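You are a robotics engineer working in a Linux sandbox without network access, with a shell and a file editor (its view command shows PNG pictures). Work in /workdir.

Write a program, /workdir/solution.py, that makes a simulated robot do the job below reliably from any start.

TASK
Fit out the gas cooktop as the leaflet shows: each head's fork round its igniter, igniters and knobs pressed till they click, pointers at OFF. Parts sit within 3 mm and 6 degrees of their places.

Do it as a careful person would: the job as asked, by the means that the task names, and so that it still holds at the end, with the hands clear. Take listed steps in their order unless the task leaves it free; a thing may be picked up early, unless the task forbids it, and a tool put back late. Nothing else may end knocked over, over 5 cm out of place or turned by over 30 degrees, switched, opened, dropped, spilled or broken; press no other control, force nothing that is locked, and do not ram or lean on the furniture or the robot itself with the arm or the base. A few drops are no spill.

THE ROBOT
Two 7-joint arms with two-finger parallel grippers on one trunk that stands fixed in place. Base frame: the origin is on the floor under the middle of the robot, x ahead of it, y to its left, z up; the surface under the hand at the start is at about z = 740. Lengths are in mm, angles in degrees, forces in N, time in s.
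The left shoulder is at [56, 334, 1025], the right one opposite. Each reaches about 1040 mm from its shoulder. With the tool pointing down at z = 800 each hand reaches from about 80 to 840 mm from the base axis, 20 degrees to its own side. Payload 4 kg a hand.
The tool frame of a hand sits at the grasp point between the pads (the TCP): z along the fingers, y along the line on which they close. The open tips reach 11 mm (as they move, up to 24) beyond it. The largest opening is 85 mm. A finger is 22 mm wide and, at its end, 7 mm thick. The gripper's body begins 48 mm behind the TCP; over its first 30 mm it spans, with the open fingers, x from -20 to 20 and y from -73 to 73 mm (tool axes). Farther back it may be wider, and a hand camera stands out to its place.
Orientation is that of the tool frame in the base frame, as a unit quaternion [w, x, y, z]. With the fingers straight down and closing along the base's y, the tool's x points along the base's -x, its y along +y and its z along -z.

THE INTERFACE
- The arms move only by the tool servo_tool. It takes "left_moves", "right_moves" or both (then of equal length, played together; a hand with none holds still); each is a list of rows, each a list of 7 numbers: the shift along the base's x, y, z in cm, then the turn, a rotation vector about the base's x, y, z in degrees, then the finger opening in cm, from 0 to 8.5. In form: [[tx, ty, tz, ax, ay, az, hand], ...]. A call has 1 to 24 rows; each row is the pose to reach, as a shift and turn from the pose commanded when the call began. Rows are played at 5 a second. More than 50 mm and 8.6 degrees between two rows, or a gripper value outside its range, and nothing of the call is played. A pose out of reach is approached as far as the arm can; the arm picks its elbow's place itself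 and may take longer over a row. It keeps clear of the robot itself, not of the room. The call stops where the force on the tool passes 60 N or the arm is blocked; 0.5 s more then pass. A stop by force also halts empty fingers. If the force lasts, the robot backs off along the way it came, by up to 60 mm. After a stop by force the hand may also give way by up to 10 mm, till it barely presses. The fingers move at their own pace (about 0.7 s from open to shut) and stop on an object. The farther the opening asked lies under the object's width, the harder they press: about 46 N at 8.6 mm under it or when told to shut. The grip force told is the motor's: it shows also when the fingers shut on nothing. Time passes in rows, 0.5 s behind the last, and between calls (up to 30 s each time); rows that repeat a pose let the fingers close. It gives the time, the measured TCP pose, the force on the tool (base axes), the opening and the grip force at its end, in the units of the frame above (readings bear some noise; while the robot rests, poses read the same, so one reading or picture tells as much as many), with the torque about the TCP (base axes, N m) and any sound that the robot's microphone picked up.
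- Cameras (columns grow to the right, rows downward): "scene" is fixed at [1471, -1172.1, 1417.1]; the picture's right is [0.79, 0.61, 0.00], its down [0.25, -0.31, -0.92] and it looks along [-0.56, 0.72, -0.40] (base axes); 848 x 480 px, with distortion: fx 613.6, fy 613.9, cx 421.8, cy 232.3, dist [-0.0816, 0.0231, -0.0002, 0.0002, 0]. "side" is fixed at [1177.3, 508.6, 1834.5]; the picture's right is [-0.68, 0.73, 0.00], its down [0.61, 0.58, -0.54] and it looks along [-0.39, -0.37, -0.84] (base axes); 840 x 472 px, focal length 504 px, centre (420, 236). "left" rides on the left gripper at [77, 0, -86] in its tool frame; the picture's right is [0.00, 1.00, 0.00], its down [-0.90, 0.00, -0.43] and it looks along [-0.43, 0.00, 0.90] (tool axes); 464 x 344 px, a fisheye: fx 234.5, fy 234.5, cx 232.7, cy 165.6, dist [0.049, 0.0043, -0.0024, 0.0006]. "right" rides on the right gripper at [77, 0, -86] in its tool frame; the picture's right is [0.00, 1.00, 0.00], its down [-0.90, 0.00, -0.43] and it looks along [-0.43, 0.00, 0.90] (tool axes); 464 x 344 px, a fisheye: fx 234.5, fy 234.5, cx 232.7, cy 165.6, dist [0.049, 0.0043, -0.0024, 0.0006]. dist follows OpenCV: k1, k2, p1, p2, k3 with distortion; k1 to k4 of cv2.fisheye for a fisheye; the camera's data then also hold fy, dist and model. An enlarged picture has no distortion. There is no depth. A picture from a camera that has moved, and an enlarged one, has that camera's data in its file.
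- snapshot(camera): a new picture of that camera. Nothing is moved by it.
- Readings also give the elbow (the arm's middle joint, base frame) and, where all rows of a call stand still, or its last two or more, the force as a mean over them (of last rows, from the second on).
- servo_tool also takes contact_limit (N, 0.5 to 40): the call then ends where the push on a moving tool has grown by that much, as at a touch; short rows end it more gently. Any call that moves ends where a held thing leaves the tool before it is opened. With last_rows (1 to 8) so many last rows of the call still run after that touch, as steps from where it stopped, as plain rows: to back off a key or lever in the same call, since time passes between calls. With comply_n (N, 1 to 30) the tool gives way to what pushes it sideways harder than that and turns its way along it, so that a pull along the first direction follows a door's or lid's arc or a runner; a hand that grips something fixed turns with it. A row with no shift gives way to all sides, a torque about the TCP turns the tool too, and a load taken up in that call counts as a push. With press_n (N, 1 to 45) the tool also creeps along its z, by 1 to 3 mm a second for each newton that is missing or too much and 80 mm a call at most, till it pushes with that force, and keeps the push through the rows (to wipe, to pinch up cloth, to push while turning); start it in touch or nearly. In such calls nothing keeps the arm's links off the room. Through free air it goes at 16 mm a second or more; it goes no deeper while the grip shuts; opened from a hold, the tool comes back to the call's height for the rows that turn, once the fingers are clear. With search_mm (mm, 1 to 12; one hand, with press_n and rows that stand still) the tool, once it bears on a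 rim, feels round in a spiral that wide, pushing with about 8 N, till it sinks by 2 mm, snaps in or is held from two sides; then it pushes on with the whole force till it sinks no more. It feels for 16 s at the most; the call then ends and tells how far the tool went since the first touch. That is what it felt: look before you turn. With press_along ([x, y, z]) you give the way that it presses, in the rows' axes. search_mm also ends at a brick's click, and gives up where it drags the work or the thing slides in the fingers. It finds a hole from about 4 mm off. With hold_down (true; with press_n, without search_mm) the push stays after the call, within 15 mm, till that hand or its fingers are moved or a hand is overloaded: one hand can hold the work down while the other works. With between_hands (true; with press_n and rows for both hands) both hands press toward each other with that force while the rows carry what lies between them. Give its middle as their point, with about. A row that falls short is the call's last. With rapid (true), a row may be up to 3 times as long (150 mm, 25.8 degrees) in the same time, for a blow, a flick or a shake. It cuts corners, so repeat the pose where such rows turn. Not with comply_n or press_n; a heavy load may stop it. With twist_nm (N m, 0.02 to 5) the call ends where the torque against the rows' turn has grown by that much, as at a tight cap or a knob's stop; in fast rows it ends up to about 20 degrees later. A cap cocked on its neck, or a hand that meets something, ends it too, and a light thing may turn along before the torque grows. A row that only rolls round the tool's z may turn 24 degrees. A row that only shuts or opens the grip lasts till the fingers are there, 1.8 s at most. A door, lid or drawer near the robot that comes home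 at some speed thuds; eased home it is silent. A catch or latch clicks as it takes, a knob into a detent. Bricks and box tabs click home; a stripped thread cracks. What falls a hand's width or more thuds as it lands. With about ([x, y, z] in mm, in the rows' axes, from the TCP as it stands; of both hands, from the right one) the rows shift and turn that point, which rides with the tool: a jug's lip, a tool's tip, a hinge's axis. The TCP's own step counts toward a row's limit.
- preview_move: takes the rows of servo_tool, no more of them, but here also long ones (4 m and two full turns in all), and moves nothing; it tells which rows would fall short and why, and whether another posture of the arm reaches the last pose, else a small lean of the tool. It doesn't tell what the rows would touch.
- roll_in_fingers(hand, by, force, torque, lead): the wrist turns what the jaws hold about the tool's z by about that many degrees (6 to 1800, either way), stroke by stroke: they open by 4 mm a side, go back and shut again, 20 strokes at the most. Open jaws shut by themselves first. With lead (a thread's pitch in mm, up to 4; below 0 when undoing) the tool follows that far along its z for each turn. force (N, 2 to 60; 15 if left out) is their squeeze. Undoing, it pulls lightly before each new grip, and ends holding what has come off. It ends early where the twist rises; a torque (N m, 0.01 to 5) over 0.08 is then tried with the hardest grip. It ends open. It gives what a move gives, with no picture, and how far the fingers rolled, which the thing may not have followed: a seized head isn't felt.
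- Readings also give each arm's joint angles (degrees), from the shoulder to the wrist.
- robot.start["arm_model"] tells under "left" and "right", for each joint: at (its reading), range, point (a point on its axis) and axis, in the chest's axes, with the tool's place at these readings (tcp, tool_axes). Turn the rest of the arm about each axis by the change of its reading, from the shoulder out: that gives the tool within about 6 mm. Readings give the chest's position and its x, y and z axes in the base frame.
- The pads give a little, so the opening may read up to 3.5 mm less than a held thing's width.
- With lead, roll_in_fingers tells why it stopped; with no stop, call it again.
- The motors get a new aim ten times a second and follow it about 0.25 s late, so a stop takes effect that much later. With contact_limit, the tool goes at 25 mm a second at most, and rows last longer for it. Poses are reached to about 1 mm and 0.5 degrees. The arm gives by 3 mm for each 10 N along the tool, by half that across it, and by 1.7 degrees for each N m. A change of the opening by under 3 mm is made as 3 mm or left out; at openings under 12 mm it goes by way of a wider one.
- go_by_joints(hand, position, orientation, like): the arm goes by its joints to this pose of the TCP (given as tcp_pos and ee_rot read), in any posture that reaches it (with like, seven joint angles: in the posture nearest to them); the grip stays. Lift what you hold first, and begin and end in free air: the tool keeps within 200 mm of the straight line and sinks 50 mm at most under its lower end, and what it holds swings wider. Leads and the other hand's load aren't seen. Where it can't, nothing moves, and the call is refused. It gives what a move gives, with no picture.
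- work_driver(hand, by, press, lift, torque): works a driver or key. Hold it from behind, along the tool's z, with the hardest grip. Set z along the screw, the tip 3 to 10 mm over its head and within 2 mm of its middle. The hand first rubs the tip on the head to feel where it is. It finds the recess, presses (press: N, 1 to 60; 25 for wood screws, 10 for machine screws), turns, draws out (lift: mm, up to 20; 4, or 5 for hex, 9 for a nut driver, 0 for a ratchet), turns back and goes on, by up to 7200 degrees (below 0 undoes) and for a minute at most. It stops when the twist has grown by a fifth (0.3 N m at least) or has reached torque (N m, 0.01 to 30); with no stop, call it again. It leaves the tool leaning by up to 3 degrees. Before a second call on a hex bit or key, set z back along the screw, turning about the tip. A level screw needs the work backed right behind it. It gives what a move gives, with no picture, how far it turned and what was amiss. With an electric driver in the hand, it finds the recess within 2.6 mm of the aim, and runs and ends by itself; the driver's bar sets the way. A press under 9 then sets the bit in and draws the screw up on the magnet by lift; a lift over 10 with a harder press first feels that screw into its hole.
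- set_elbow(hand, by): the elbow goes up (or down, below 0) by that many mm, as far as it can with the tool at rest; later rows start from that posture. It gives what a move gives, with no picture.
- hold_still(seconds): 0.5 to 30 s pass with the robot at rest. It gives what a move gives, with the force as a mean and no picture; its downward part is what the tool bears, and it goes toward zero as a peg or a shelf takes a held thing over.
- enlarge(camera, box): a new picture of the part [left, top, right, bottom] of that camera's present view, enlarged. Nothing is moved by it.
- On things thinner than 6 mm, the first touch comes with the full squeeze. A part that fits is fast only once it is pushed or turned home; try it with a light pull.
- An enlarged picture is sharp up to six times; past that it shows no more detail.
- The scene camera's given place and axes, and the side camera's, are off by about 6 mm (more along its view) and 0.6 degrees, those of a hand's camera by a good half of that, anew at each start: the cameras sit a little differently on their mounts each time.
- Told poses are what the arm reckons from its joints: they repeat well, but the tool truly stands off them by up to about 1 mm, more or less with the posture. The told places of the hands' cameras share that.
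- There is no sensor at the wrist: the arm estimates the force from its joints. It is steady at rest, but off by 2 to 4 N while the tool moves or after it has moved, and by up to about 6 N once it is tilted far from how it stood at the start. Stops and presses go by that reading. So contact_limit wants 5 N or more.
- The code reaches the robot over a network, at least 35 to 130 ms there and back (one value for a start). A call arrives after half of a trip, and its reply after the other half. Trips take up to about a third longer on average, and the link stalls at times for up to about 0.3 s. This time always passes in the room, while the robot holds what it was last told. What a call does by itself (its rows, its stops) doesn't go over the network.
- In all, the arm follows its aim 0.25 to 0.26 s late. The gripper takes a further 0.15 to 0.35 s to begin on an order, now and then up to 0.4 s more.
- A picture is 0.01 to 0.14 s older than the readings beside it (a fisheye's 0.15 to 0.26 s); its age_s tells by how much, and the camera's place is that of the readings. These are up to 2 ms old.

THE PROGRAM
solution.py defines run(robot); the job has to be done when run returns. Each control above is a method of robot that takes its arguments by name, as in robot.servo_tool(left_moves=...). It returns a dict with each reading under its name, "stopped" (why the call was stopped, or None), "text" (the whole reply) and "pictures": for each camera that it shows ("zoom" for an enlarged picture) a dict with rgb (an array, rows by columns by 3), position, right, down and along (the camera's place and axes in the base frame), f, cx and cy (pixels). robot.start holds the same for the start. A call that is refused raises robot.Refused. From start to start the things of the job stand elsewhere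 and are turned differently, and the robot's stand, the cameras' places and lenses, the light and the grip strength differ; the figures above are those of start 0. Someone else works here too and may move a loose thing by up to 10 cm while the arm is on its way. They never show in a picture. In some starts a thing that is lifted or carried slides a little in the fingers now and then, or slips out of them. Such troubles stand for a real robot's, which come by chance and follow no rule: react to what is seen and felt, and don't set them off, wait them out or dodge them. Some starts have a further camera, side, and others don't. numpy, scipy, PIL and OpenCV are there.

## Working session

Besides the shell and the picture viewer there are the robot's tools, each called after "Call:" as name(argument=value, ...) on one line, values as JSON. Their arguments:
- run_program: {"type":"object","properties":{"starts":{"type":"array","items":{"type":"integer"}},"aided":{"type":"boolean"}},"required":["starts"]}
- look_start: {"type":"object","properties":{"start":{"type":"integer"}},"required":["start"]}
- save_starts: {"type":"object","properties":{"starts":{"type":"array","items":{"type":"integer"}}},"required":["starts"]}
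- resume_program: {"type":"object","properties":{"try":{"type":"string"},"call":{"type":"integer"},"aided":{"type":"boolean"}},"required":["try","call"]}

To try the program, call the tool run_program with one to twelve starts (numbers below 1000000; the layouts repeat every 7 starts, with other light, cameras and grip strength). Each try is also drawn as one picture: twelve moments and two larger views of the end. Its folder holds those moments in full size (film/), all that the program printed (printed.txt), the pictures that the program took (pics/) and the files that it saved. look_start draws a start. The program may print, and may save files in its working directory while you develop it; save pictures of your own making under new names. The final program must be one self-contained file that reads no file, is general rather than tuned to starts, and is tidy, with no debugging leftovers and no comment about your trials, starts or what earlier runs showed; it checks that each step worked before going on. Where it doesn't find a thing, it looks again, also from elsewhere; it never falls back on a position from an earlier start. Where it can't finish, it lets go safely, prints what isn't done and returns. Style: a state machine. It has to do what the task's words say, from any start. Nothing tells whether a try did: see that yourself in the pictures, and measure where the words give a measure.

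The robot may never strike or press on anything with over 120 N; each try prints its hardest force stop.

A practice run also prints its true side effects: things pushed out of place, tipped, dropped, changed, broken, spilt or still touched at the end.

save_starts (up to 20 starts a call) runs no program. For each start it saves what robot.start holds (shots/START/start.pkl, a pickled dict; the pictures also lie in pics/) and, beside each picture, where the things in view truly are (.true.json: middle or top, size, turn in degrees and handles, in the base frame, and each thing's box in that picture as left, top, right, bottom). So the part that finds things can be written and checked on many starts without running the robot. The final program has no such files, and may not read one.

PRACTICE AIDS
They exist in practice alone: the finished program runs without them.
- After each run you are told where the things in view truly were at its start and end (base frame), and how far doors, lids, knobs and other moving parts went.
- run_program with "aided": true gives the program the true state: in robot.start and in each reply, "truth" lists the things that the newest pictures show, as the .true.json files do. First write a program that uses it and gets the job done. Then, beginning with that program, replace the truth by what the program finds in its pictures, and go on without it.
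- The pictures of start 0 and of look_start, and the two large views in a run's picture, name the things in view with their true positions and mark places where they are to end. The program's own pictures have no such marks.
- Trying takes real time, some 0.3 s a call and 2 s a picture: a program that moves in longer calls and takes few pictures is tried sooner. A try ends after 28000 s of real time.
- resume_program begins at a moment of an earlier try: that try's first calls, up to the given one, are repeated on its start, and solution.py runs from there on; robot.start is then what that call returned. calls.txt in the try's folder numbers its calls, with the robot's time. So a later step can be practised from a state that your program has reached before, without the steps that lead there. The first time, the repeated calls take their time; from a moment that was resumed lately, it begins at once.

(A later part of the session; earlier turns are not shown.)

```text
servo left 7 {} t 37.6 pos [640.3, 140.3, 1030.1] F [0.7, -0.8, -0.9] M [0.0, 0.04, -0.08] w 85.1 0.1 q [-19.0, 42.2, -55.3, 69.9, 19.0, 63.2, 37.2] stop None [] real 1.1
   err [0.3 0.3 0.1] [ 0.12 -0.26  0.16]
servo left 14 {} t 42.1 pos [639.5, 59.8, 1029.9] F [0.2, 0.0, -1.5] M [0.04, -0.09, 0.08] w 85.1 0.0 q [22.3, 49.0, -16.2, 35.6, 16.7, 94.3, -66.2] stop None [] real 1.6
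   err [-0.5 -0.2 -0.1] [-0.14  0.03 -0.17]
servo left 13 {} t 46.5 pos [399.9, 450.4, 1059.5] F [1.4, -0.6, -0.5] M [0.08, 0.27, 0.2] w 85.1 0.1 q [-36.6, 4.7, -16.5, 99.6, -0.6, 71.0, 20.4] stop None [] real 1.8
   err [-0.1  0.4 -0.5] [-0.11 -0.16 -0.  ]
servo right 1 {} t 50.2 pos [539.8, -429.8, 1060.0] F [0.9, -0.5, 0.7] M [0.16, 0.19, 0.08] w 40.5 0.2 q [-35.5, 20.9, -32.3, 82.5, 10.7, 69.7, 3.3] stop None [] real 0.6
servo right 1 {} t 52.7 pos [539.8, -429.9, 1060.0] F [0.9, -0.5, 0.7] M [0.15, 0.19, 0.09] w 0.0 38.0 q [-35.5, 20.9, -32.3, 82.5, 10.7, 69.7, 3.3] stop None [] real 2.8
servo right 1 {} t 55.5 pos [539.8, -429.8, 1060.0] F [0.9, -0.5, 0.7] M [0.16, 0.19, 0.09] w 85.1 0.1 q [-35.5, 20.9, -32.3, 82.5, 10.7, 69.7, 3.3] stop None [] real 0.9
servo right 2 {} t 56.5 pos [539.8, -429.8, 1060.1] F [0.5, -1.2, 1.8] M [0.26, 0.12, 0.1] w 85.1 0.1 q [-35.3, 20.9, -32.2, 82.5, 10.7, 69.7, 2.7] stop None [] real 0.5
   err [-0.2  0.2  0.1] [-0.08 -0.1  -0.35]
servo right 6 {} t 59.4 pos [721.0, -429.8, 1059.9] F [-2.7, -0.7, 2.5] M [0.12, -0.29, -0.12] w 85.1 0.1 q [-23.0, 39.8, -29.3, 54.2, 18.1, 70.3, -0.2] stop None [] real 0.9
   err [ 1.   0.2 -0.1] [0.21 0.55 0.15]
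servo right 11 {} t 63.2 pos [600.3, -89.6, 1029.6] F [-0.1, -1.2, -1.1] M [0.2, -0.03, -0.07] w 85.1 0.1 q [7.2, 36.1, -33.9, 65.5, 22.7, 73.7, -18.4] stop None [] real 1.4
   err [ 0.3  0.4 -0.4] [ 0.17 -0.45  0.12]
servo right 7 {} t 66.5 pos [640.6, -141.0, 1030.4] F [-0.2, -2.0, -0.4] M [0.36, 0.09, 0.03] w 85.1 0.0 q [-18.7, 42.2, -54.8, 69.5, 18.7, 63.6, 37.6] stop None [] real 1.1
   err [ 0.6 -1.   0.4] [-0.25 -0.1   0.02]
servo right 14 {} t 71.0 pos [639.0, -59.1, 1030.1] F [-1.4, -1.9, -1.2] M [0.26, -0.18, -0.02] w 85.1 0.0 q [22.0, 49.2, -17.6, 35.5, 17.9, 94.4, -66.6] stop None [] real 1.6
   err [-1.   0.9  0.1] [ 0.1  -0.08  0.17]
servo right 13 {} t 75.3 pos [399.9, -450.4, 1059.8] F [0.1, 0.4, 0.5] M [0.08, 0.1, -0.05] w 85.1 0.0 q [-38.1, 5.1, -18.2, 99.2, -0.4, 71.5, 19.9] stop None [] real 1.6
   err [-0.1 -0.4 -0.2] [ 0.35  0.19 -0.21]

start 3: the program ran to its end; ended at 75 s after 75 calls; force stops 0; side effects: none; picture: runs/007_start3/film.png
truly, at the start (base frame, mm): gas cooktop middle [678.0, -9.0, 772.0], turned 85.0 degrees; large burner head middle [776.0, -307.0, 746.0], turned 95.0 degrees; large burner cap middle [468.0, -312.0, 746.0], turned 65.0 degrees; pan grate middle [748.0, -468.0, 766.0], turned 80.0 degrees; medium burner head middle [680.0, -287.0, 746.0], turned 91.0 degrees; medium burner cap middle [608.0, 303.0, 746.0], turned 84.0 degrees; pan grate middle [468.0, -485.0, 766.0], turned 95.0 degrees; small burner head middle [592.0, -313.0, 746.0], turned 106.0 degrees; small burner cap middle [501.0, 280.0, 746.0], turned 79.0 degrees; pan grate middle [493.0, 461.0, 766.0], turned 75.0 degrees; flame ring middle [666.0, 394.0, 747.0], turned 79.0 degrees; wok ring middle [693.0, 551.0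, 752.0], turned 88.0 degrees; igniter middle [785.0, 275.0, 763.0], turned 90.0 degrees; burner knob middle [808.0, 335.0, 752.0], turned 63.0 degrees; igniter middle [740.0, 275.0, 763.0], turned 90.0 degrees; burner knob middle [884.0, 367.0, 752.0], turned 77.0 degrees
truly, at the end (base frame, mm): gas cooktop middle [678.0, -9.0, 772.0], turned 85.0 degrees; large burner head middle [776.0, -307.0, 746.0], turned 95.0 degrees; large burner cap middle [468.0, -312.0, 746.0], turned 65.0 degrees; pan grate middle [748.0, -468.0, 766.0], turned 80.0 degrees; medium burner head middle [680.0, -287.0, 746.0], turned 91.0 degrees; medium burner cap middle [608.0, 303.0, 746.0], turned 84.0 degrees; pan grate middle [468.0, -485.0, 766.0], turned 95.0 degrees; small burner head middle [592.0, -313.0, 746.0], turned 106.0 degrees; small burner cap middle [501.0, 280.0, 746.0], turned 79.0 degrees; pan grate middle [493.0, 461.0, 766.0], turned 75.0 degrees; flame ring middle [666.0, 394.0, 747.0], turned 79.0 degrees; wok ring middle [693.0, 551.0, 752.0], turned 88.0 degrees; igniter middle [785.0, 275.0, 763.0], turned 90.0 degrees; burner knob middle [808.0, 335.0, 752.0], turned 63.0 degrees; igniter middle [740.0, 275.0, 763.0], turned 90.0 degrees; burner knob middle [884.0, 367.0, 752.0], turned 77.0 degrees
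   err [-0.1  0.4  0.1] [ 0.21 -0.05  0.38]
servo left 7 {} t 36.2 pos [640.0, 140.3, 1030.3] F [-0.8, -1.6, -0.5] M [0.48, -0.06, 0.15] w 85.2 0.0 q [-18.9, 42.5, -55.0, 69.3, 18.3, 63.9, 38.1] stop None [] real 1.2
   err [0.  0.3 0.3] [-0.21  0.17 -0.28]
servo left 14 {} t 40.7 pos [640.0, 59.1, 1029.5] F [-0.9, 1.7, -1.6] M [-0.1, -0.16, -0.01] w 85.2 0.0 q [22.1, 49.6, -17.4, 34.8, 17.8, 94.9, -66.4] stop None [] real 1.9
   err [ 0.  -0.9 -0.5] [-0.06  0.17 -0.16]
servo left 13 {} t 45.2 pos [400.0, 450.1, 1059.7] F [-0.4, 2.2, 0.5] M [-0.15, -0.3, 0.11] w 85.2 0.1 q [-37.8, 4.7, -17.9, 99.6, -0.4, 71.0, 19.9] stop None [] real 1.7
   err [ 0.   0.1 -0.3] [-0.12 -0.16  0.22]
servo right 1 {} t 48.8 pos [539.9, -429.9, 1060.0] F [0.3, 0.4, 0.3] M [-0.09, 0.08, 0.07] w 40.1 0.0 q [-35.7, 21.2, -33.0, 82.2, 11.2, 70.1, 2.8] stop None [] real 0.7
servo right 1 {} t 51.3 pos [539.9, -429.9, 1060.0] F [0.4, 0.2, 0.5] M [-0.07, 0.11, 0.08] w 0.0 39.3 q [-35.7, 21.2, -33.0, 82.2, 11.2, 70.1, 2.8] stop None [] real 0.7
servo right 1 {} t 54.1 pos [539.9, -429.9, 1060.0] F [0.4, 0.3, 0.5] M [-0.09, 0.09, 0.07] w 85.2 0.1 q [-35.7, 21.2, -33.0, 82.2, 11.2, 70.1, 2.8] stop None [] real 0.9
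servo right 2 {} t 55.0 pos [539.8, -430.0, 1060.1] F [0.5, 0.4, 0.2] M [-0.14, 0.08, 0.13] w 85.2 0.1 q [-36.1, 21.0, -33.0, 82.6, 10.8, 69.6, 2.7] stop None [] real 0.5
   err [-0.2  0.   0.1] [ 0.26 -0.21 -0.32]
servo right 6 {} t 58.1 pos [720.8, -429.8, 1059.8] F [-0.2, 1.3, 0.3] M [-0.21, -0.06, -0.08] w 85.2 0.0 q [-23.4, 39.6, -30.1, 54.8, 18.9, 69.7, -0.8] stop None [] real 0.9
   err [ 0.8  0.2 -0.2] [0.11 0.08 0.02]
servo right 11 {} t 62.1 pos [599.6, -89.8, 1030.5] F [0.8, 0.9, 0.8] M [-0.07, 0.11, 0.03] w 85.2 0.0 q [7.3, 36.5, -34.5, 64.8, 23.5, 74.8, -18.9] stop None [] real 1.5
   err [-0.4  0.2  0.5] [-0.35 -0.08 -0.03]
servo right 7 {} t 65.2 pos [640.3, -140.5, 1030.0] F [2.1, 0.9, 0.6] M [-0.19, 0.31, 0.03] w 85.2 0.0 q [-18.9, 42.2, -54.6, 69.7, 18.1, 63.3, 38.1] stop None [] real 1.0
   err [ 0.3 -0.5  0. ] [ 0.09 -0.01  0.07]
servo right 14 {} t 69.7 pos [639.6, -59.7, 1030.1] F [1.0, 0.2, -1.3] M [-0.03, 0.01, -0.09] w 85.2 0.0 q [22.0, 49.0, -17.2, 35.7, 17.5, 94.2, -66.6] stop None [] real 1.7
   err [-0.4  0.3  0.1] [ 0.22 -0.11  0.06]
servo right 13 {} t 74.2 pos [399.5, -449.8, 1060.4] F [1.3, 1.9, 0.1] M [-0.28, 0.15, -0.14] w 85.2 0.1 q [-37.4, 4.6, -17.5, 99.7, -0.5, 71.1, 20.3] stop None [] real 1.6
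   err [-0.5  0.2  0.4] [ 0.11 -0.27  0.  ]

start 4: the program ran to its end; ended at 81 s after 75 calls; force stops 0; side effects: none; picture: runs/007_start4/film.png
truly, at the start (base frame, mm): gas cooktop middle [689.0, -4.0, 772.0], turned 94.0 degrees; large burner head middle [790.0, -299.0, 746.0], turned 67.0 degrees; large burner cap middle [455.0, -300.0, 746.0], turned 90.0 degrees; pan grate middle [769.0, -465.0, 766.0], turned 84.0 degrees; medium burner head middle [678.0, -313.0, 746.0], turned 109.0 degrees; medium burner cap middle [624.0, 306.0, 746.0], turned 81.0 degrees; pan grate middle [493.0, -469.0, 766.0], turned 83.0 degrees; small burner head middle [586.0, -303.0, 746.0], turned 94.0 degrees; small burner cap middle [445.0, 297.0, 746.0], turned 78.0 degrees; pan grate middle [489.0, 478.0, 766.0], turned 96.0 degrees; flame ring middle [699.0, 395.0, 747.0], turned 86.0 degrees; wok ring middle [683.0, 542.0, 752.0], turned 104.0 degrees; igniter middle [785.0, 275.0, 763.0], turned 90.0 degrees; burner knob middle [856.0, 340.0, 752.0], turned 74.0 degrees; igniter middle [740.0, 275.0, 763.0], turned 90.0 degrees; burner knob middle [773.0, 422.0, 752.0], turned 90.0 degrees
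truly, at the end (base frame, mm): gas cooktop middle [689.0, -4.0, 772.0], turned 94.0 degrees; large burner head middle [790.0, -299.0, 746.0], turned 67.0 degrees; large burner cap middle [455.0, -300.0, 746.0], turned 90.0 degrees; pan grate middle [769.0, -465.0, 766.0], turned 84.0 degrees; medium burner head middle [678.0, -313.0, 746.0], turned 109.0 degrees; medium burner cap middle [624.0, 306.0, 746.0], turned 81.0 degrees; pan grate middle [493.0, -469.0, 766.0], turned 83.0 degrees; small burner head middle [586.0, -303.0, 746.0], turned 94.0 degrees; small burner cap middle [445.0, 297.0, 746.0], turned 78.0 degrees; pan grate middle [489.0, 478.0, 766.0], turned 96.0 degrees; flame ring middle [699.0, 395.0, 747.0], turned 86.0 degrees; wok ring middle [683.0, 542.0, 752.0], turned 104.0 degrees; igniter middle [785.0, 275.0, 763.0], turned 90.0 degrees; burner knob middle [856.0, 340.0, 752.0], turned 74.0 degrees; igniter middle [740.0, 275.0, 763.0], turned 90.0 degrees; burner knob middle [773.0, 422.0, 752.0], turned 90.0 degrees

   err [-0.1  0.4  0.1] [-0.12 -0.11 -0.01]
servo left 7 {} t 39.3 pos [640.2, 139.9, 1030.3] F [-0.1, 1.2, -0.1] M [-0.13, 0.12, -0.04] w 85.2 0.1 q [-18.4, 41.9, -54.0, 69.6, 17.8, 63.5, 38.0] stop None [] real 1.2
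   err [ 0.2 -0.1  0.3] [ 0.16 -0.04 -0.05]
servo left 14 {} t 44.0 pos [639.2, 59.4, 1030.3] F [-0.1, 1.5, 0.6] M [-0.09, 0.06, -0.07] w 85.2 0.1 q [22.4, 49.3, -16.3, 35.1, 16.9, 94.7, -66.5] stop None [] real 1.8
   err [-0.8 -0.6  0.3] [-0.04  0.06  0.2 ]
servo left 13 {} t 48.5 pos [400.5, 450.3, 1060.0] F [-0.1, -0.1, -0.1] M [0.15, 0.0, -0.14] w 85.2 0.0 q [-36.7, 5.0, -16.8, 99.2, -0.4, 71.4, 19.9] stop None [] real 1.6
   err [0.5 0.3 0. ] [-0.12  0.07  0.22]
servo right 1 {} t 52.7 pos [540.1, -429.9, 1059.8] F [1.3, 1.0, -1.6] M [-0.23, 0.25, 0.02] w 40.4 0.0 q [-36.0, 21.4, -33.4, 82.1, 11.3, 70.3, 2.6] stop None [] real 0.7
servo right 1 {} t 55.3 pos [540.1, -429.9, 1059.8] F [1.3, 1.0, -1.6] M [-0.24, 0.24, 0.02] w 0.0 35.7 q [-36.0, 21.4, -33.4, 82.1, 11.3, 70.3, 2.6] stop None [] real 0.8
servo right 1 {} t 58.2 pos [540.1, -429.9, 1059.8] F [1.3, 1.1, -1.6] M [-0.26, 0.25, 0.03] w 85.2 0.0 q [-36.0, 21.4, -33.4, 82.1, 11.3, 70.3, 2.6] stop None [] real 0.9
servo right 2 {} t 59.2 pos [540.0, -430.2, 1060.0] F [1.1, 0.7, -1.7] M [-0.22, 0.25, 0.03] w 85.2 0.1 q [-36.5, 21.1, -33.5, 82.5, 10.9, 69.6, 2.9] stop None [] real 0.5
   err [ 0.  -0.2  0. ] [ 0.23 -0.21  0.02]
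servo right 6 {} t 62.5 pos [720.2, -430.0, 1059.8] F [2.4, 2.4, 0.4] M [-0.55, 0.47, -0.04] w 85.2 0.0 q [-23.6, 39.6, -30.8, 55.0, 19.7, 69.8, -1.4] stop None [] real 1.1
   err [ 0.2  0.  -0.2] [-0.21  0.19 -0.15]
servo right 11 {} t 66.7 pos [600.1, -89.5, 1030.2] F [2.0, 1.5, 0.0] M [-0.38, 0.36, -0.04] w 85.2 0.0 q [7.4, 36.2, -33.4, 65.2, 22.2, 74.0, -18.2] stop None [] real 1.3
   err [0.1 0.5 0.2] [ 0.25 -0.21  0.02]
servo right 7 {} t 70.0 pos [640.3, -140.9, 1031.0] F [0.4, 1.9, -2.1] M [-0.27, 0.17, -0.03] w 85.2 0.1 q [-18.9, 42.1, -54.9, 69.6, 18.4, 63.6, 37.7] stop None [] real 1.1
   err [ 0.3 -0.9  1. ] [ 0.   -0.04 -0.1 ]
servo right 14 {} t 74.8 pos [639.2, -60.2, 1029.5] F [1.0, 1.5, 0.2] M [-0.43, 0.15, 0.0] w 85.2 0.1 q [22.1, 49.3, -17.3, 35.4, 17.8, 94.6, -66.5] stop None [] real 1.6
   err [-0.8 -0.2 -0.5] [-0.08  0.1   0.05]
servo right 13 {} t 79.4 pos [400.4, -449.7, 1060.1] F [1.2, 0.3, -0.6] M [-0.28, 0.24, 0.05] w 85.2 0.1 q [-37.8, 5.0, -18.0, 99.3, -0.5, 71.5, 19.9] stop None [] real 1.7
   err [0.4 0.3 0.1] [ 0.24 -0.04 -0.22]

start 5: the program ran to its end; ended at 80 s after 76 calls; force stops 0; side effects: none; picture: runs/007_start5/film.png
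truly, at the start (base frame, mm): gas cooktop middle [689.0, -13.0, 772.0], turned 89.0 degrees; large burner head middle [825.0, -297.0, 746.0], turned 103.0 degrees; large burner cap middle [510.0, -312.0, 746.0], turned 92.0 degrees; pan grate middle [737.0, -451.0, 766.0], turned 86.0 degrees; medium burner head middle [692.0, -293.0, 746.0], turned 59.0 degrees; medium burner cap middle [611.0, 289.0, 746.0], turned 81.0 degrees; pan grate middle [509.0, -492.0, 766.0], turned 90.0 degrees; small burner head middle [595.0, -304.0, 746.0], turned 93.0 degrees; small burner cap middle [500.0, 277.0, 746.0], turned 105.0 degrees; pan grate middle [506.0, 469.0, 766.0], turned 123.0 degrees; flame ring middle [691.0, 398.0, 747.0], turned 102.0 degrees; wok ring middle [705.0, 530.0, 752.0], turned 90.0 degrees; igniter middle [785.0, 275.0, 763.0], turned 90.0 degrees; burner knob middle [869.0, 291.0, 752.0], turned 89.0 degrees; igniter middle [740.0, 275.0, 763.0], turned 90.0 degrees; burner knob middle [774.0, 344.0, 752.0], turned 84.0 degrees
truly, at the end (base frame, mm): gas cooktop middle [689.0, -13.0, 772.0], turned 89.0 degrees; large burner head middle [825.0, -297.0, 746.0], turned 103.0 degrees; large burner cap middle [510.0, -312.0, 746.0], turned 92.0 degrees; pan grate middle [737.0, -451.0, 766.0], turned 86.0 degrees; medium burner head middle [692.0, -293.0, 746.0], turned 59.0 degrees; medium burner cap middle [611.0, 289.0, 746.0], turned 81.0 degrees; pan grate middle [509.0, -492.0, 766.0], turned 90.0 degrees; small burner head middle [595.0, -304.0, 746.0], turned 93.0 degrees; small burner cap middle [500.0, 277.0, 746.0], turned 105.0 degrees; pan grate middle [506.0, 469.0, 766.0], turned 123.0 degrees; flame ring middle [691.0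, 398.0, 747.0], turned 102.0 degrees; wok ring middle [705.0, 530.0, 752.0], turned 90.0 degrees; igniter middle [785.0, 275.0, 763.0], turned 90.0 degrees; burner knob middle [869.0, 291.0, 752.0], turned 89.0 degrees; igniter middle [740.0, 275.0, 763.0], turned 90.0 degrees; burner knob middle [774.0, 344.0, 752.0], turned 84.0 degrees
-0.2  0. ] [ 0.07 -0.14  0.48]
servo left 7 {} t 38.4 pos [639.8, 140.2, 1030.7] F [0.0, -0.1, -0.1] M [-0.12, 0.01, -0.07] w 85.1 0.0 q [-19.2, 42.3, -55.4, 69.9, 18.8, 63.3, 37.6] stop None [] real 1.1
   err [-0.2  0.2  0.7] [-0.14 -0.14 -0.22]
servo left 14 {} t 43.0 pos [638.9, 59.5, 1029.0] F [1.0, -1.2, 1.0] M [0.15, 0.25, 0.07] w 85.1 0.1 q [22.5, 49.1, -16.1, 35.5, 16.8, 94.4, -66.1] stop None [] real 1.9
   err [-1.1 -0.5 -1. ] [ 0.09  0.11 -0.3 ]
servo left 13 {} t 47.5 pos [400.6, 450.0, 1060.2] F [0.8, -1.1, 1.2] M [0.22, -0.01, -0.07] w 85.1 0.1 q [-37.0, 5.0, -17.3, 99.2, -0.2, 71.4, 19.7] stop None [] real 1.7
   err [0.6 0.  0.2] [-0.01  0.07  0.23]
servo right 1 {} t 52.0 pos [540.1, -429.9, 1059.8] F [0.4, 0.3, -0.6] M [-0.02, -0.12, -0.01] w 39.9 0.1 q [-36.1, 21.3, -33.7, 82.2, 11.6, 70.1, 2.4] stop None [] real 0.9
servo right 1 {} t 54.6 pos [540.1, -430.0, 1059.8] F [0.4, 0.4, -0.5] M [-0.03, -0.14, -0.01] w 0.0 34.9 q [-36.1, 21.3, -33.7, 82.2, 11.6, 70.1, 2.4] stop None [] real 0.7
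servo right 1 {} t 57.6 pos [540.1, -430.0, 1059.8] F [0.4, 0.4, -0.5] M [-0.03, -0.12, -0.01] w 85.1 0.1 q [-36.1, 21.3, -33.7, 82.2, 11.6, 70.1, 2.4] stop None [] real 0.9
servo right 2 {} t 58.6 pos [540.0, -430.0, 1059.9] F [-0.4, 0.7, -0.7] M [-0.26, -0.27, -0.11] w 85.1 0.0 q [-36.6, 21.1, -33.8, 82.6, 11.1, 69.6, 2.8] stop None [] real 0.5
   err [ 0.   0.  -0.1] [ 0.1  -0.33  0.12]
servo right 6 {} t 61.8 pos [719.6, -429.9, 1060.2] F [0.4, 0.5, -0.3] M [-0.2, 0.1, -0.03] w 85.1 0.0 q [-23.7, 39.4, -30.6, 55.2, 19.1, 69.6, -1.1] stop None [] real 1.0
   err [-0.4  0.1  0.2] [ 0.25  0.08 -0.07]
servo right 11 {} t 65.8 pos [600.3, -89.6, 1029.7] F [-0.3, -0.9, -1.2] M [0.27, -0.15, -0.05] w 85.1 0.2 q [7.7, 36.5, -33.5, 64.5, 22.6, 74.8, -18.4] stop None [] real 1.4
   err [ 0.3  0.4 -0.3] [-0.25  0.05 -0.13]
servo right 7 {} t 69.2 pos [640.2, -140.4, 1031.1] F [0.4, 0.0, -0.3] M [-0.1, 0.03, 0.03] w 85.1 0.0 q [-18.9, 42.3, -55.0, 69.4, 18.3, 63.8, 37.9] stop None [] real 0.9
   err [ 0.2 -0.4  1.1] [0.12 0.14 0.11]
servo right 14 {} t 73.8 pos [639.3, -59.6, 1029.9] F [0.0, -1.5, -0.1] M [0.12, -0.14, 0.22] w 85.1 0.0 q [22.5, 49.4, -15.8, 34.8, 16.4, 94.9, -66.0] stop None [] real 1.6
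   err [-0.7  0.4 -0.1] [ 0.11  0.28 -0.06]
servo right 13 {} t 78.5 pos [400.1, -450.3, 1060.2] F [0.5, 1.2, -0.1] M [-0.17, 0.13, -0.03] w 85.1 0.1 q [-36.2, 4.6, -16.2, 99.6, -0.5, 71.0, 19.9] stop None [] real 1.6
   err [ 0.1 -0.3  0.2] [ 0.02 -0.27 -0.46]

start 6: the program ran to its end; ended at 75 s after 74 calls; force stops 0; side effects: none; picture: runs/007_start6/film.png
truly, at the start (base frame, mm): gas cooktop middle [692.0, -5.0, 772.0], turned 94.0 degrees; large burner head middle [781.0, -295.0, 746.0], turned 84.0 degrees; large burner cap middle [481.0, -295.0, 746.0], turned 101.0 degrees; pan grate middle [764.0, -466.0, 766.0], turned 69.0 degrees; medium burner head middle [683.0, -290.0, 746.0], turned 81.0 degrees; medium burner cap middle [639.0, 282.0, 746.0], turned 98.0 degrees; pan grate middle [466.0, -464.0, 766.0], turned 71.0 degrees; small burner head middle [583.0, -281.0, 746.0], turned 95.0 degrees; small burner cap middle [563.0, 305.0, 746.0], turned 73.0 degrees; pan grate middle [513.0, 445.0, 766.0], turned 93.0 degrees; flame ring middle [682.0, 372.0, 747.0], turned 62.0 degrees; wok ring middle [698.0, 537.0, 752.0], turned 90.0 degrees; igniter middle [785.0, 275.0, 763.0], turned 90.0 degrees; burner knob middle [896.0, 294.0, 752.0], turned 77.0 degrees; igniter middle [740.0, 275.0, 763.0], turned 90.0 degrees; burner knob middle [768.0, 405.0, 752.0], turned 119.0 degrees
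truly, at the end (base frame, mm): gas cooktop middle [692.0, -5.0, 772.0], turned 94.0 degrees; large burner head middle [781.0, -295.0, 746.0], turned 84.0 degrees; large burner cap middle [481.0, -295.0, 746.0], turned 101.0 degrees; pan grate middle [764.0, -466.0, 766.0], turned 69.0 degrees; medium burner head middle [683.0, -290.0, 746.0], turned 81.0 degrees; medium burner cap middle [639.0, 282.0, 746.0], turned 98.0 degrees; pan grate middle [466.0, -464.0, 766.0], turned 71.0 degrees; small burner head middle [583.0, -281.0, 746.0], turned 95.0 degrees; small burner cap middle [563.0, 305.0, 746.0], turned 73.0 degrees; pan grate middle [513.0, 445.0, 766.0], turned 93.0 degrees; flame ring middle [682.0, 372.0, 747.0], turned 62.0 degrees; wok ring middle [698.0, 537.0, 752.0], turned 90.0 degrees; igniter middle [785.0, 275.0, 763.0], turned 90.0 degrees; burner knob middle [896.0, 294.0, 752.0], turned 77.0 degrees; igniter middle [740.0, 275.0, 763.0], turned 90.0 degrees; burner knob middle [768.0, 405.0, 752.0], turned 119.0 degrees
err [0.1 0.2 0. ] [ 0.22 -0.17  0.02]
servo left 7 {} t 35.7 pos [640.0, 140.7, 1029.7] F [0.1, 1.9, -2.5] M [-0.32, -0.11, -0.01] w 85.3 0.1 q [-18.7, 42.1, -54.8, 69.8, 18.8, 63.5, 37.4] stop None [] real 1.1
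   err [ 0.   0.7 -0.3] [ 0.25 -0.07  0.13]
servo left 14 {} t 40.3 pos [639.7, 59.2, 1030.0] F [-1.4, 1.8, -0.3] M [-0.15, -0.1, -0.12] w 85.3 0.1 q [22.7, 49.2, -15.8, 35.2, 16.7, 94.5, -66.2] stop None [] real 1.9
   err [-0.3 -0.8  0. ] [ 0.15 -0.12 -0.16]
servo left 13 {} t 44.7 pos [400.0, 449.6, 1060.5] F [-0.2, -0.6, -2.2] M [0.23, -0.22, -0.01] w 85.3 0.1 q [-36.7, 4.7, -16.8, 99.4, -0.5, 71.3, 19.9] stop None [] real 1.7
   err [ 0.  -0.4  0.5] [-0.12 -0.04  0.22]
servo right 1 {} t 48.7 pos [539.9, -430.2, 1059.9] F [0.8, 0.5, -0.6] M [-0.1, 0.05, -0.04] w 40.5 0.1 q [-36.4, 21.2, -33.6, 82.4, 11.1, 69.8, 2.6] stop None [] real 0.8
servo right 1 {} t 51.2 pos [539.9, -430.2, 1059.9] F [0.8, 0.4, -0.6] M [-0.1, 0.04, -0.04] w 0.0 26.0 q [-36.4, 21.2, -33.6, 82.4, 11.1, 69.8, 2.6] stop None [] real 0.7
servo right 1 {} t 54.1 pos [539.9, -430.2, 1059.9] F [0.8, 0.5, -0.6] M [-0.1, 0.05, -0.04] w 85.3 0.0 q [-36.4, 21.2, -33.6, 82.4, 11.1, 69.8, 2.6] stop None [] real 0.9
servo right 2 {} t 55.0 pos [540.0, -430.1, 1059.9] F [0.8, 0.2, 0.2] M [-0.08, 0.09, -0.13] w 85.3 0.0 q [-36.1, 21.4, -33.6, 82.0, 11.5, 70.3, 2.7] stop None [] real 0.5
   err [ 0.  -0.1 -0.1] [-0.26  0.13  0.32]
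servo right 6 {} t 58.0 pos [719.9, -429.9, 1058.9] F [0.2, 1.4, -0.5] M [-0.33, -0.1, 0.02] w 85.3 0.0 q [-23.6, 39.4, -30.4, 55.4, 19.1, 69.4, -1.1] stop None [] real 1.2
   err [-0.1  0.1 -1.1] [0.   0.08 0.  ]
servo right 11 {} t 62.0 pos [600.3, -89.6, 1030.2] F [-0.4, -0.5, -1.5] M [0.12, -0.26, -0.04] w 85.3 0.1 q [8.0, 36.4, -32.7, 64.4, 21.9, 74.7, -17.8] stop None [] real 1.4
   err [0.3 0.4 0.2] [-0.17  0.18  0.11]
servo right 7 {} t 65.2 pos [640.4, -140.2, 1030.0] F [0.5, 0.0, -0.8] M [-0.01, -0.13, 0.01] w 85.3 0.1 q [-18.7, 42.0, -54.3, 69.8, 17.8, 63.2, 38.1] stop None [] real 1.1
   err [ 0.4 -0.2  0. ] [ 0.27 -0.04 -0.01]
servo right 14 {} t 69.8 pos [639.5, -59.3, 1029.8] F [1.5, -1.4, -1.1] M [0.17, 0.21, 0.07] w 85.3 0.0 q [22.3, 49.5, -16.7, 34.7, 17.1, 95.0, -66.2] stop None [] real 4.2
   err [-0.5  0.7 -0.2] [0.07 0.17 0.05]
servo right 13 {} t 74.1 pos [400.1, -450.0, 1060.1] F [-0.2, 0.7, -2.0] M [-0.14, 0.01, -0.09] w 85.3 0.1 q [-37.1, 4.6, -17.1, 99.6, -0.6, 71.0, 20.2] stop None [] real 1.6
   err [0.1 0.  0.1] [ 0.12 -0.27 -0.11]

start 7: the program ran to its end; ended at 75 s after 75 calls; force stops 0; side effects: none; picture: runs/007_start7/film.png
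truly, at the start (base frame, mm): gas cooktop middle [657.0, -15.0, 772.0], turned 88.0 degrees; large burner head middle [782.0, -295.0, 746.0], turned 94.0 degrees; large burner cap middle [490.0, -304.0, 746.0], turned 82.0 degrees; pan grate middle [820.0, -466.0, 766.0], turned 65.0 degrees; medium burner head middle [683.0, -296.0, 746.0], turned 101.0 degrees; medium burner cap middle [635.0, 284.0, 746.0], turned 75.0 degrees; pan grate middle [552.0, -503.0, 766.0], turned 100.0 degrees; small burner head middle [577.0, -328.0, 746.0], turned 95.0 degrees; small burner cap middle [484.0, 268.0, 746.0], turned 57.0 degrees; pan grate middle [510.0, 477.0, 766.0], turned 102.0 degrees; flame ring middle [725.0, 337.0, 747.0], turned 86.0 degrees; wok ring middle [696.0, 563.0, 752.0], turned 89.0 degrees; igniter middle [785.0, 275.0, 763.0], turned 90.0 degrees; burner knob middle [868.0, 309.0, 752.0], turned 93.0 degrees; igniter middle [740.0, 275.0, 763.0], turned 90.0 degrees; burner knob middle [903.0, 394.0, 752.0], turned 86.0 degrees
truly, at the end (base frame, mm): gas cooktop middle [657.0, -15.0, 772.0], turned 88.0 degrees; large burner head middle [782.0, -295.0, 746.0], turned 94.0 degrees; large burner cap middle [490.0, -304.0, 746.0], turned 82.0 degrees; pan grate middle [820.0, -466.0, 766.0], turned 65.0 degrees; medium burner head middle [683.0, -296.0, 746.0], turned 101.0 degrees; medium burner cap middle [635.0, 284.0, 746.0], turned 75.0 degrees; pan grate middle [552.0, -503.0, 766.0], turned 100.0 degrees; small burner head middle [577.0, -328.0, 746.0], turned 95.0 degrees; small burner cap middle [484.0, 268.0, 746.0], turned 57.0 degrees; pan grate middle [510.0, 477.0, 766.0], turned 102.0 degrees; flame ring middle [725.0,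 337.0, 747.0], turned 86.0 degrees; wok ring middle [696.0, 563.0, 752.0], turned 89.0 degrees; igniter middle [785.0, 275.0, 763.0], turned 90.0 degrees; burner knob middle [868.0, 309.0, 752.0], turned 93.0 degrees; igniter middle [740.0, 275.0, 763.0], turned 90.0 degrees; burner knob middle [903.0, 394.0, 752.0], turned 86.0 degrees
 err [ 0.1 -0.7 -0.4] [-0.06  0.11 -0.24]
servo left 7 {} t 35.4 pos [640.2, 140.7, 1029.9] F [2.4, 0.2, 1.8] M [0.18, 0.39, -0.09] w 84.8 0.0 q [-18.9, 42.1, -54.5, 69.8, 18.0, 63.3, 38.1] stop None [] real 1.0
   err [ 0.2  0.7 -0.1] [-0.11 -0.    0.02]
servo left 14 {} t 39.9 pos [639.1, 59.3, 1030.8] F [1.3, -1.5, 1.6] M [0.37, 0.22, 0.07] w 84.8 0.1 q [22.4, 49.4, -16.7, 34.7, 17.3, 95.1, -66.4] stop None [] real 1.8
   err [-0.9 -0.7  0.8] [ 0.04  0.21 -0.05]
servo left 13 {} t 44.3 pos [400.5, 450.6, 1059.9] F [1.1, -0.4, 1.4] M [0.28, 0.14, 0.07] w 84.8 0.1 q [-37.6, 5.0, -17.6, 99.2, -0.5, 71.4, 20.0] stop None [] real 1.8
   err [ 0.5  0.6 -0.1] [-0.35 -0.04  0.1 ]
servo right 1 {} t 48.2 pos [539.8, -429.9, 1060.0] F [-0.2, 0.2, 0.0] M [-0.02, 0.04, 0.03] w 40.3 0.1 q [-36.1, 21.2, -33.5, 82.2, 11.4, 70.1, 2.4] stop None [] real 0.8
servo right 1 {} t 50.7 pos [539.8, -429.9, 1060.0] F [-0.1, 0.2, 0.1] M [0.01, 0.07, 0.04] w 0.0 31.9 q [-36.0, 21.2, -33.5, 82.2, 11.4, 70.1, 2.4] stop None [] real 0.8
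servo right 1 {} t 53.4 pos [539.8, -429.8, 1060.0] F [-0.2, 0.2, 0.1] M [-0.02, 0.06, 0.04] w 85.1 0.0 q [-36.0, 21.2, -33.5, 82.2, 11.4, 70.1, 2.4] stop None [] real 0.8
servo right 2 {} t 54.3 pos [539.7, -429.9, 1060.1] F [-0.4, 0.1, 0.6] M [-0.05, -0.03, 0.01] w 85.1 0.0 q [-36.5, 21.0, -33.6, 82.6, 11.0, 69.5, 2.8] stop None [] real 0.6
   err [-0.3  0.1  0.1] [ 0.24 -0.33 -0.09]
servo right 6 {} t 57.4 pos [720.1, -429.9, 1059.4] F [0.1, -1.5, -0.4] M [0.18, -0.02, -0.01] w 85.1 0.0 q [-23.4, 39.7, -30.5, 54.8, 19.5, 70.0, -1.2] stop None [] real 1.2
   err [ 0.1  0.1 -0.6] [-0.23  0.3  -0.04]
servo right 11 {} t 61.3 pos [600.4, -90.0, 1030.2] F [1.0, 0.1, 0.0] M [0.0, 0.04, -0.16] w 85.1 0.1 q [7.5, 36.1, -33.3, 65.2, 22.3, 73.9, -18.2] stop None [] real 1.4
   err [0.4 0.  0.2] [ 0.05 -0.36 -0.  ]
servo right 7 {} t 64.5 pos [640.1, -140.5, 1030.3] F [0.1, -0.5, -0.8] M [-0.1, 0.08, -0.07] w 85.1 0.1 q [-18.4, 42.0, -54.4, 69.4, 18.4, 63.8, 37.7] stop None [] real 1.1
   err [ 0.1 -0.5  0.3] [-0.39  0.11 -0.01]
servo right 14 {} t 69.0 pos [639.6, -59.9, 1029.1] F [0.3, -1.2, 0.5] M [0.01, 0.02, 0.14] w 85.1 0.1 q [22.2, 49.1, -17.0, 35.8, 17.6, 94.2, -66.7] stop None [] real 1.6
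   err [-0.4  0.1 -0.9] [-0.15 -0.12  0.05]
servo right 13 {} t 73.3 pos [400.6, -450.2, 1060.1] F [-0.8, 0.3, -0.6] M [-0.06, -0.02, -0.05] w 85.1 0.2 q [-37.6, 4.8, -17.7, 99.4, -0.4, 71.2, 20.0] stop None [] real 1.6
   err [ 0.6 -0.2  0.1] [ 0.12 -0.27 -0.11]

start 8: the program ran to its end; ended at 76 s after 75 calls; force stops 0; side effects: none; picture: runs/007_start8/film.png
truly, at the start (base frame, mm): gas cooktop middle [655.0, 12.0, 772.0], turned 90.0 degrees; large burner head middle [805.0, -306.0, 746.0], turned 78.0 degrees; large burner cap middle [412.0, -279.0, 746.0], turned 80.0 degrees; pan grate middle [769.0, -488.0, 766.0], turned 79.0 degrees; medium burner head middle [682.0, -275.0, 746.0], turned 87.0 degrees; medium burner cap middle [608.0, 322.0, 746.0], turned 74.0 degrees; pan grate middle [478.0, -460.0, 766.0], turned 98.0 degrees; small burner head middle [581.0, -260.0, 746.0], turned 95.0 degrees; small burner cap middle [514.0, 290.0, 746.0], turned 106.0 degrees; pan grate middle [450.0, 458.0, 766.0], turned 90.0 degrees; flame ring middle [693.0, 380.0, 747.0], turned 97.0 degrees; wok ring middle [664.0, 495.0, 752.0], turned 85.0 degrees; igniter middle [785.0, 275.0, 763.0], turned 90.0 degrees; burner knob middle [909.0, 331.0, 752.0], turned 88.0 degrees; igniter middle [740.0, 275.0, 763.0], turned 90.0 degrees; burner knob middle [786.0, 337.0, 752.0], turned 92.0 degrees
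truly, at the end (base frame, mm): gas cooktop middle [655.0, 12.0, 772.0], turned 90.0 degrees; large burner head middle [805.0, -306.0, 746.0], turned 78.0 degrees; large burner cap middle [412.0, -279.0, 746.0], turned 80.0 degrees; pan grate middle [769.0, -488.0, 766.0], turned 79.0 degrees; medium burner head middle [682.0, -275.0, 746.0], turned 87.0 degrees; medium burner cap middle [608.0, 322.0, 746.0], turned 74.0 degrees; pan grate middle [478.0, -460.0, 766.0], turned 98.0 degrees; small burner head middle [581.0, -260.0, 746.0], turned 95.0 degrees; small burner cap middle [514.0, 290.0, 746.0], turned 106.0 degrees; pan grate middle [450.0, 458.0, 766.0], turned 90.0 degrees; flame ring middle [693.0, 380.0, 747.0], turned 97.0 degrees; wok ring middle [664.0, 495.0, 752.0], turned 85.0 degrees; igniter middle [785.0, 275.0, 763.0], turned 90.0 degrees; burner knob middle [909.0, 331.0, 752.0], turned 88.0 degrees; igniter middle [740.0, 275.0, 763.0], turned 90.0 degrees; burner knob middle [786.0, 337.0, 752.0], turned 92.0 degrees
 -0.7 -0.4] [ 0.11 -0.04  0.12]
servo left 7 {} t 36.4 pos [639.7, 140.0, 1030.2] F [2.6, -0.8, 1.1] M [0.27, 0.32, -0.23] w 85.1 0.1 q [-19.1, 42.0, -55.0, 70.2, 18.5, 62.9, 37.7] stop None [] real 0.9
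   err [-0.3  0.   0.2] [-0.18 -0.36 -0.01]
servo left 14 {} t 40.9 pos [639.4, 59.9, 1029.2] F [2.4, 0.7, -0.7] M [0.07, 0.06, -0.09] w 85.1 0.1 q [21.9, 49.4, -17.6, 35.2, 17.8, 94.6, -66.8] stop None [] real 1.7
   err [-0.6 -0.1 -0.8] [-0.18  0.14  0.05]
servo left 13 {} t 45.3 pos [399.9, 450.3, 1060.4] F [3.6, -0.3, 1.0] M [0.05, 0.57, -0.12] w 85.1 0.1 q [-38.4, 4.8, -18.6, 99.4, -0.4, 71.2, 19.8] stop None [] real 1.7
   err [-0.1  0.3  0.4] [-0.12 -0.16  0.22]
servo right 1 {} t 49.4 pos [539.7, -429.7, 1059.8] F [-1.2, 1.1, -1.7] M [-0.05, -0.21, 0.15] w 39.5 0.1 q [-35.4, 21.1, -32.4, 82.3, 10.9, 70.0, 2.8] stop None [] real 0.8
servo right 1 {} t 51.9 pos [539.7, -429.7, 1059.8] F [-1.0, 1.1, -1.7] M [-0.05, -0.2, 0.15] w 0.0 34.4 q [-35.4, 21.1, -32.3, 82.3, 10.9, 70.0, 2.8] stop None [] real 0.8
servo right 1 {} t 54.8 pos [539.7, -429.7, 1059.8] F [-1.1, 1.1, -1.7] M [-0.05, -0.22, 0.14] w 84.8 0.0 q [-35.4, 21.1, -32.3, 82.3, 10.9, 70.0, 2.8] stop None [] real 1.0
servo right 2 {} t 55.7 pos [540.3, -430.7, 1059.8] F [-0.1, 1.2, -2.3] M [-0.17, -0.14, 0.16] w 84.8 0.0 q [-35.4, 21.2, -32.3, 82.1, 10.9, 70.1, 2.9] stop None [] real 0.6
   err [ 0.3 -0.7 -0.2] [-0.1   0.13 -0.12]
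servo right 6 {} t 58.8 pos [720.2, -429.1, 1060.4] F [-1.3, 0.1, -0.8] M [0.04, -0.14, 0.08] w 84.8 0.1 q [-23.4, 39.1, -29.4, 55.6, 18.0, 69.0, -0.1] stop None [] real 1.2
   err [0.2 0.9 0.4] [ 0.15 -0.17  0.49]
servo right 11 {} t 62.9 pos [599.9, -90.5, 1030.2] F [-1.0, -1.0, 0.7] M [0.13, -0.22, 0.17] w 84.8 0.1 q [7.5, 36.3, -33.4, 64.8, 22.3, 74.5, -18.3] stop None [] real 1.6
   err [-0.1 -0.5  0.2] [ 0.01 -0.02 -0.22]
servo right 7 {} t 66.3 pos [640.7, -140.7, 1030.1] F [-2.4, 0.6, 0.6] M [0.04, -0.38, 0.03] w 84.8 0.1 q [-19.0, 42.2, -54.9, 69.8, 18.3, 63.2, 37.9] stop None [] real 1.1
   err [ 0.7 -0.7  0.1] [ 0.08 -0.16 -0.05]
servo right 14 {} t 70.8 pos [639.0, -59.4, 1030.0] F [-0.3, -0.2, 0.3] M [0.05, -0.14, 0.1] w 84.8 0.1 q [22.1, 49.0, -17.5, 35.9, 17.9, 94.2, -67.0] stop None [] real 1.7
   err [-1.   0.6  0. ] [-0.07 -0.27 -0.09]
servo right 13 {} t 75.2 pos [400.6, -449.7, 1059.6] F [-0.7, -0.7, -2.0] M [0.07, -0.07, 0.09] w 84.8 0.0 q [-37.9, 5.1, -18.6, 99.2, 0.2, 71.5, 19.3] stop None [] real 1.7
   err [ 0.6  0.3 -0.4] [-0.22  0.3  -0.12]

start 9: the program ran to its end; ended at 75 s after 75 calls; force stops 0; side effects: none; picture: runs/007_start9/film.png
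truly, at the start (base frame, mm): gas cooktop middle [666.0, -10.0, 772.0], turned 90.0 degrees; large burner head middle [783.0, -316.0, 746.0], turned 81.0 degrees; large burner cap middle [419.0, -288.0, 746.0], turned 97.0 degrees; pan grate middle [779.0, -477.0, 766.0], turned 79.0 degrees; medium burner head middle [679.0, -315.0, 746.0], turned 83.0 degrees; medium burner cap middle [631.0, 280.0, 746.0], turned 82.0 degrees; pan grate middle [478.0, -443.0, 766.0], turned 96.0 degrees; small burner head middle [564.0, -283.0, 746.0], turned 104.0 degrees; small burner cap middle [454.0, 258.0, 746.0], turned 91.0 degrees; pan grate middle [484.0, 453.0, 766.0], turned 93.0 degrees; flame ring middle [707.0, 362.0, 747.0], turned 88.0 degrees; wok ring middle [696.0, 489.0, 752.0], turned 96.0 degrees; igniter middle [785.0, 275.0, 763.0], turned 90.0 degrees; burner knob middle [914.0, 274.0, 752.0], turned 81.0 degrees; igniter middle [740.0, 275.0, 763.0], turned 90.0 degrees; burner knob middle [857.0, 432.0, 752.0], turned 88.0 degrees
truly, at the end (base frame, mm): gas cooktop middle [666.0, -10.0, 772.0], turned 90.0 degrees; large burner head middle [783.0, -316.0, 746.0], turned 81.0 degrees; large burner cap middle [419.0, -288.0, 746.0], turned 97.0 degrees; pan grate middle [779.0, -477.0, 766.0], turned 79.0 degrees; medium burner head middle [679.0, -315.0, 746.0], turned 83.0 degrees; medium burner cap middle [631.0, 280.0, 746.0], turned 82.0 degrees; pan grate middle [478.0, -443.0, 766.0], turned 96.0 degrees; small burner head middle [564.0, -283.0, 746.0], turned 104.0 degrees; small burner cap middle [454.0, 258.0, 746.0], turned 91.0 degrees; pan grate middle [484.0, 453.0, 766.0], turned 93.0 degrees; flame ring middle [707.0, 362.0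, 747.0], turned 88.0 degrees; wok ring middle [696.0, 489.0, 752.0], turned 96.0 degrees; igniter middle [785.0, 275.0, 763.0], turned 90.0 degrees; burner knob middle [914.0, 274.0, 752.0], turned 81.0 degrees; igniter middle [740.0, 275.0, 763.0], turned 90.0 degrees; burner knob middle [857.0, 432.0, 752.0], turned 88.0 degrees
5
   err [-0.3 -0.1  0.5] [0.02 0.22 0.35]
servo left 7 {} t 35.8 pos [640.5, 140.0, 1030.1] F [-0.3, -1.2, 1.4] M [0.0, -0.14, 0.06] w 85.1 0.1 q [-19.0, 42.2, -55.0, 69.9, 18.5, 63.2, 38.0] stop None [] real 0.9
   err [0.5 0.  0.1] [-0.09 -0.31 -0.28]
servo left 14 {} t 40.3 pos [639.3, 60.0, 1029.6] F [0.1, -0.5, 1.2] M [0.0, 0.13, -0.09] w 85.1 0.0 q [21.9, 49.2, -17.5, 35.6, 17.6, 94.4, -66.6] stop None [] real 1.6
   err [-0.7  0.  -0.4] [-0.25 -0.01 -0.06]
servo left 13 {} t 44.6 pos [399.9, 450.0, 1060.0] F [-0.2, -2.1, -0.3] M [0.14, -0.2, 0.0] w 85.1 0.0 q [-37.8, 4.8, -18.1, 99.5, -0.3, 71.1, 19.6] stop None [] real 1.7
   err [-0.1  0.   0. ] [-0.13 -0.04  0.45]
servo right 1 {} t 48.5 pos [540.1, -429.8, 1059.9] F [-1.2, -1.2, 0.3] M [0.42, -0.13, 0.13] w 40.3 0.1 q [-36.1, 21.1, -33.5, 82.5, 11.3, 69.8, 2.7] stop None [] real 0.8
servo right 1 {} t 51.0 pos [540.1, -429.8, 1060.0] F [-1.1, -1.1, 0.3] M [0.42, -0.11, 0.12] w 0.0 30.8 q [-36.1, 21.1, -33.5, 82.5, 11.3, 69.8, 2.7] stop None [] real 0.7
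servo right 1 {} t 53.8 pos [540.1, -429.8, 1059.9] F [-1.2, -1.1, 0.6] M [0.42, -0.12, 0.12] w 85.1 0.0 q [-36.1, 21.1, -33.5, 82.5, 11.3, 69.8, 2.7] stop None [] real 0.9
servo right 2 {} t 54.7 pos [540.2, -429.8, 1059.9] F [-0.8, -0.8, 0.6] M [0.48, -0.06, 0.23] w 85.1 0.0 q [-35.9, 21.5, -33.3, 81.9, 11.3, 70.4, 2.3] stop None [] real 0.5
   err [ 0.2  0.2 -0.1] [ 0.14  0.24 -0.33]
servo right 6 {} t 57.6 pos [719.7, -430.5, 1059.5] F [-0.7, -0.8, 0.4] M [0.29, -0.14, 0.11] w 85.1 0.1 q [-23.9, 39.4, -30.5, 55.5, 18.9, 69.2, -0.9] stop None [] real 0.9
   err [-0.3 -0.5 -0.5] [ 0.23 -0.04  0.04]
servo right 11 {} t 61.7 pos [600.0, -90.1, 1029.5] F [-1.4, -2.0, 2.1] M [0.3, -0.14, 0.05] w 85.1 0.0 q [7.9, 36.4, -32.9, 64.6, 22.1, 74.6, -18.0] stop None [] real 1.5
   err [ 0.  -0.1 -0.5] [-0.28  0.16 -0.02]
servo right 7 {} t 64.8 pos [639.9, -139.9, 1030.7] F [-1.5, 0.4, 2.1] M [0.08, -0.06, -0.24] w 85.1 0.0 q [-19.0, 42.2, -54.9, 69.7, 18.1, 63.4, 38.0] stop None [] real 1.1
   err [-0.1  0.1  0.7] [0.36 0.02 0.01]
servo right 14 {} t 69.3 pos [639.6, -60.0, 1029.6] F [0.1, -2.2, 1.4] M [0.6, 0.02, 0.06] w 85.1 0.1 q [22.1, 49.0, -17.1, 35.8, 17.6, 94.2, -66.6] stop None [] real 1.9
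   err [-0.4  0.  -0.4] [ 0.07 -0.19  0.06]
servo right 13 {} t 73.6 pos [400.4, -450.4, 1060.0] F [0.9, -0.4, 0.1] M [0.17, 0.43, -0.15] w 85.1 0.0 q [-37.0, 4.8, -17.6, 99.4, 0.2, 71.2, 19.7] stop None [] real 1.6
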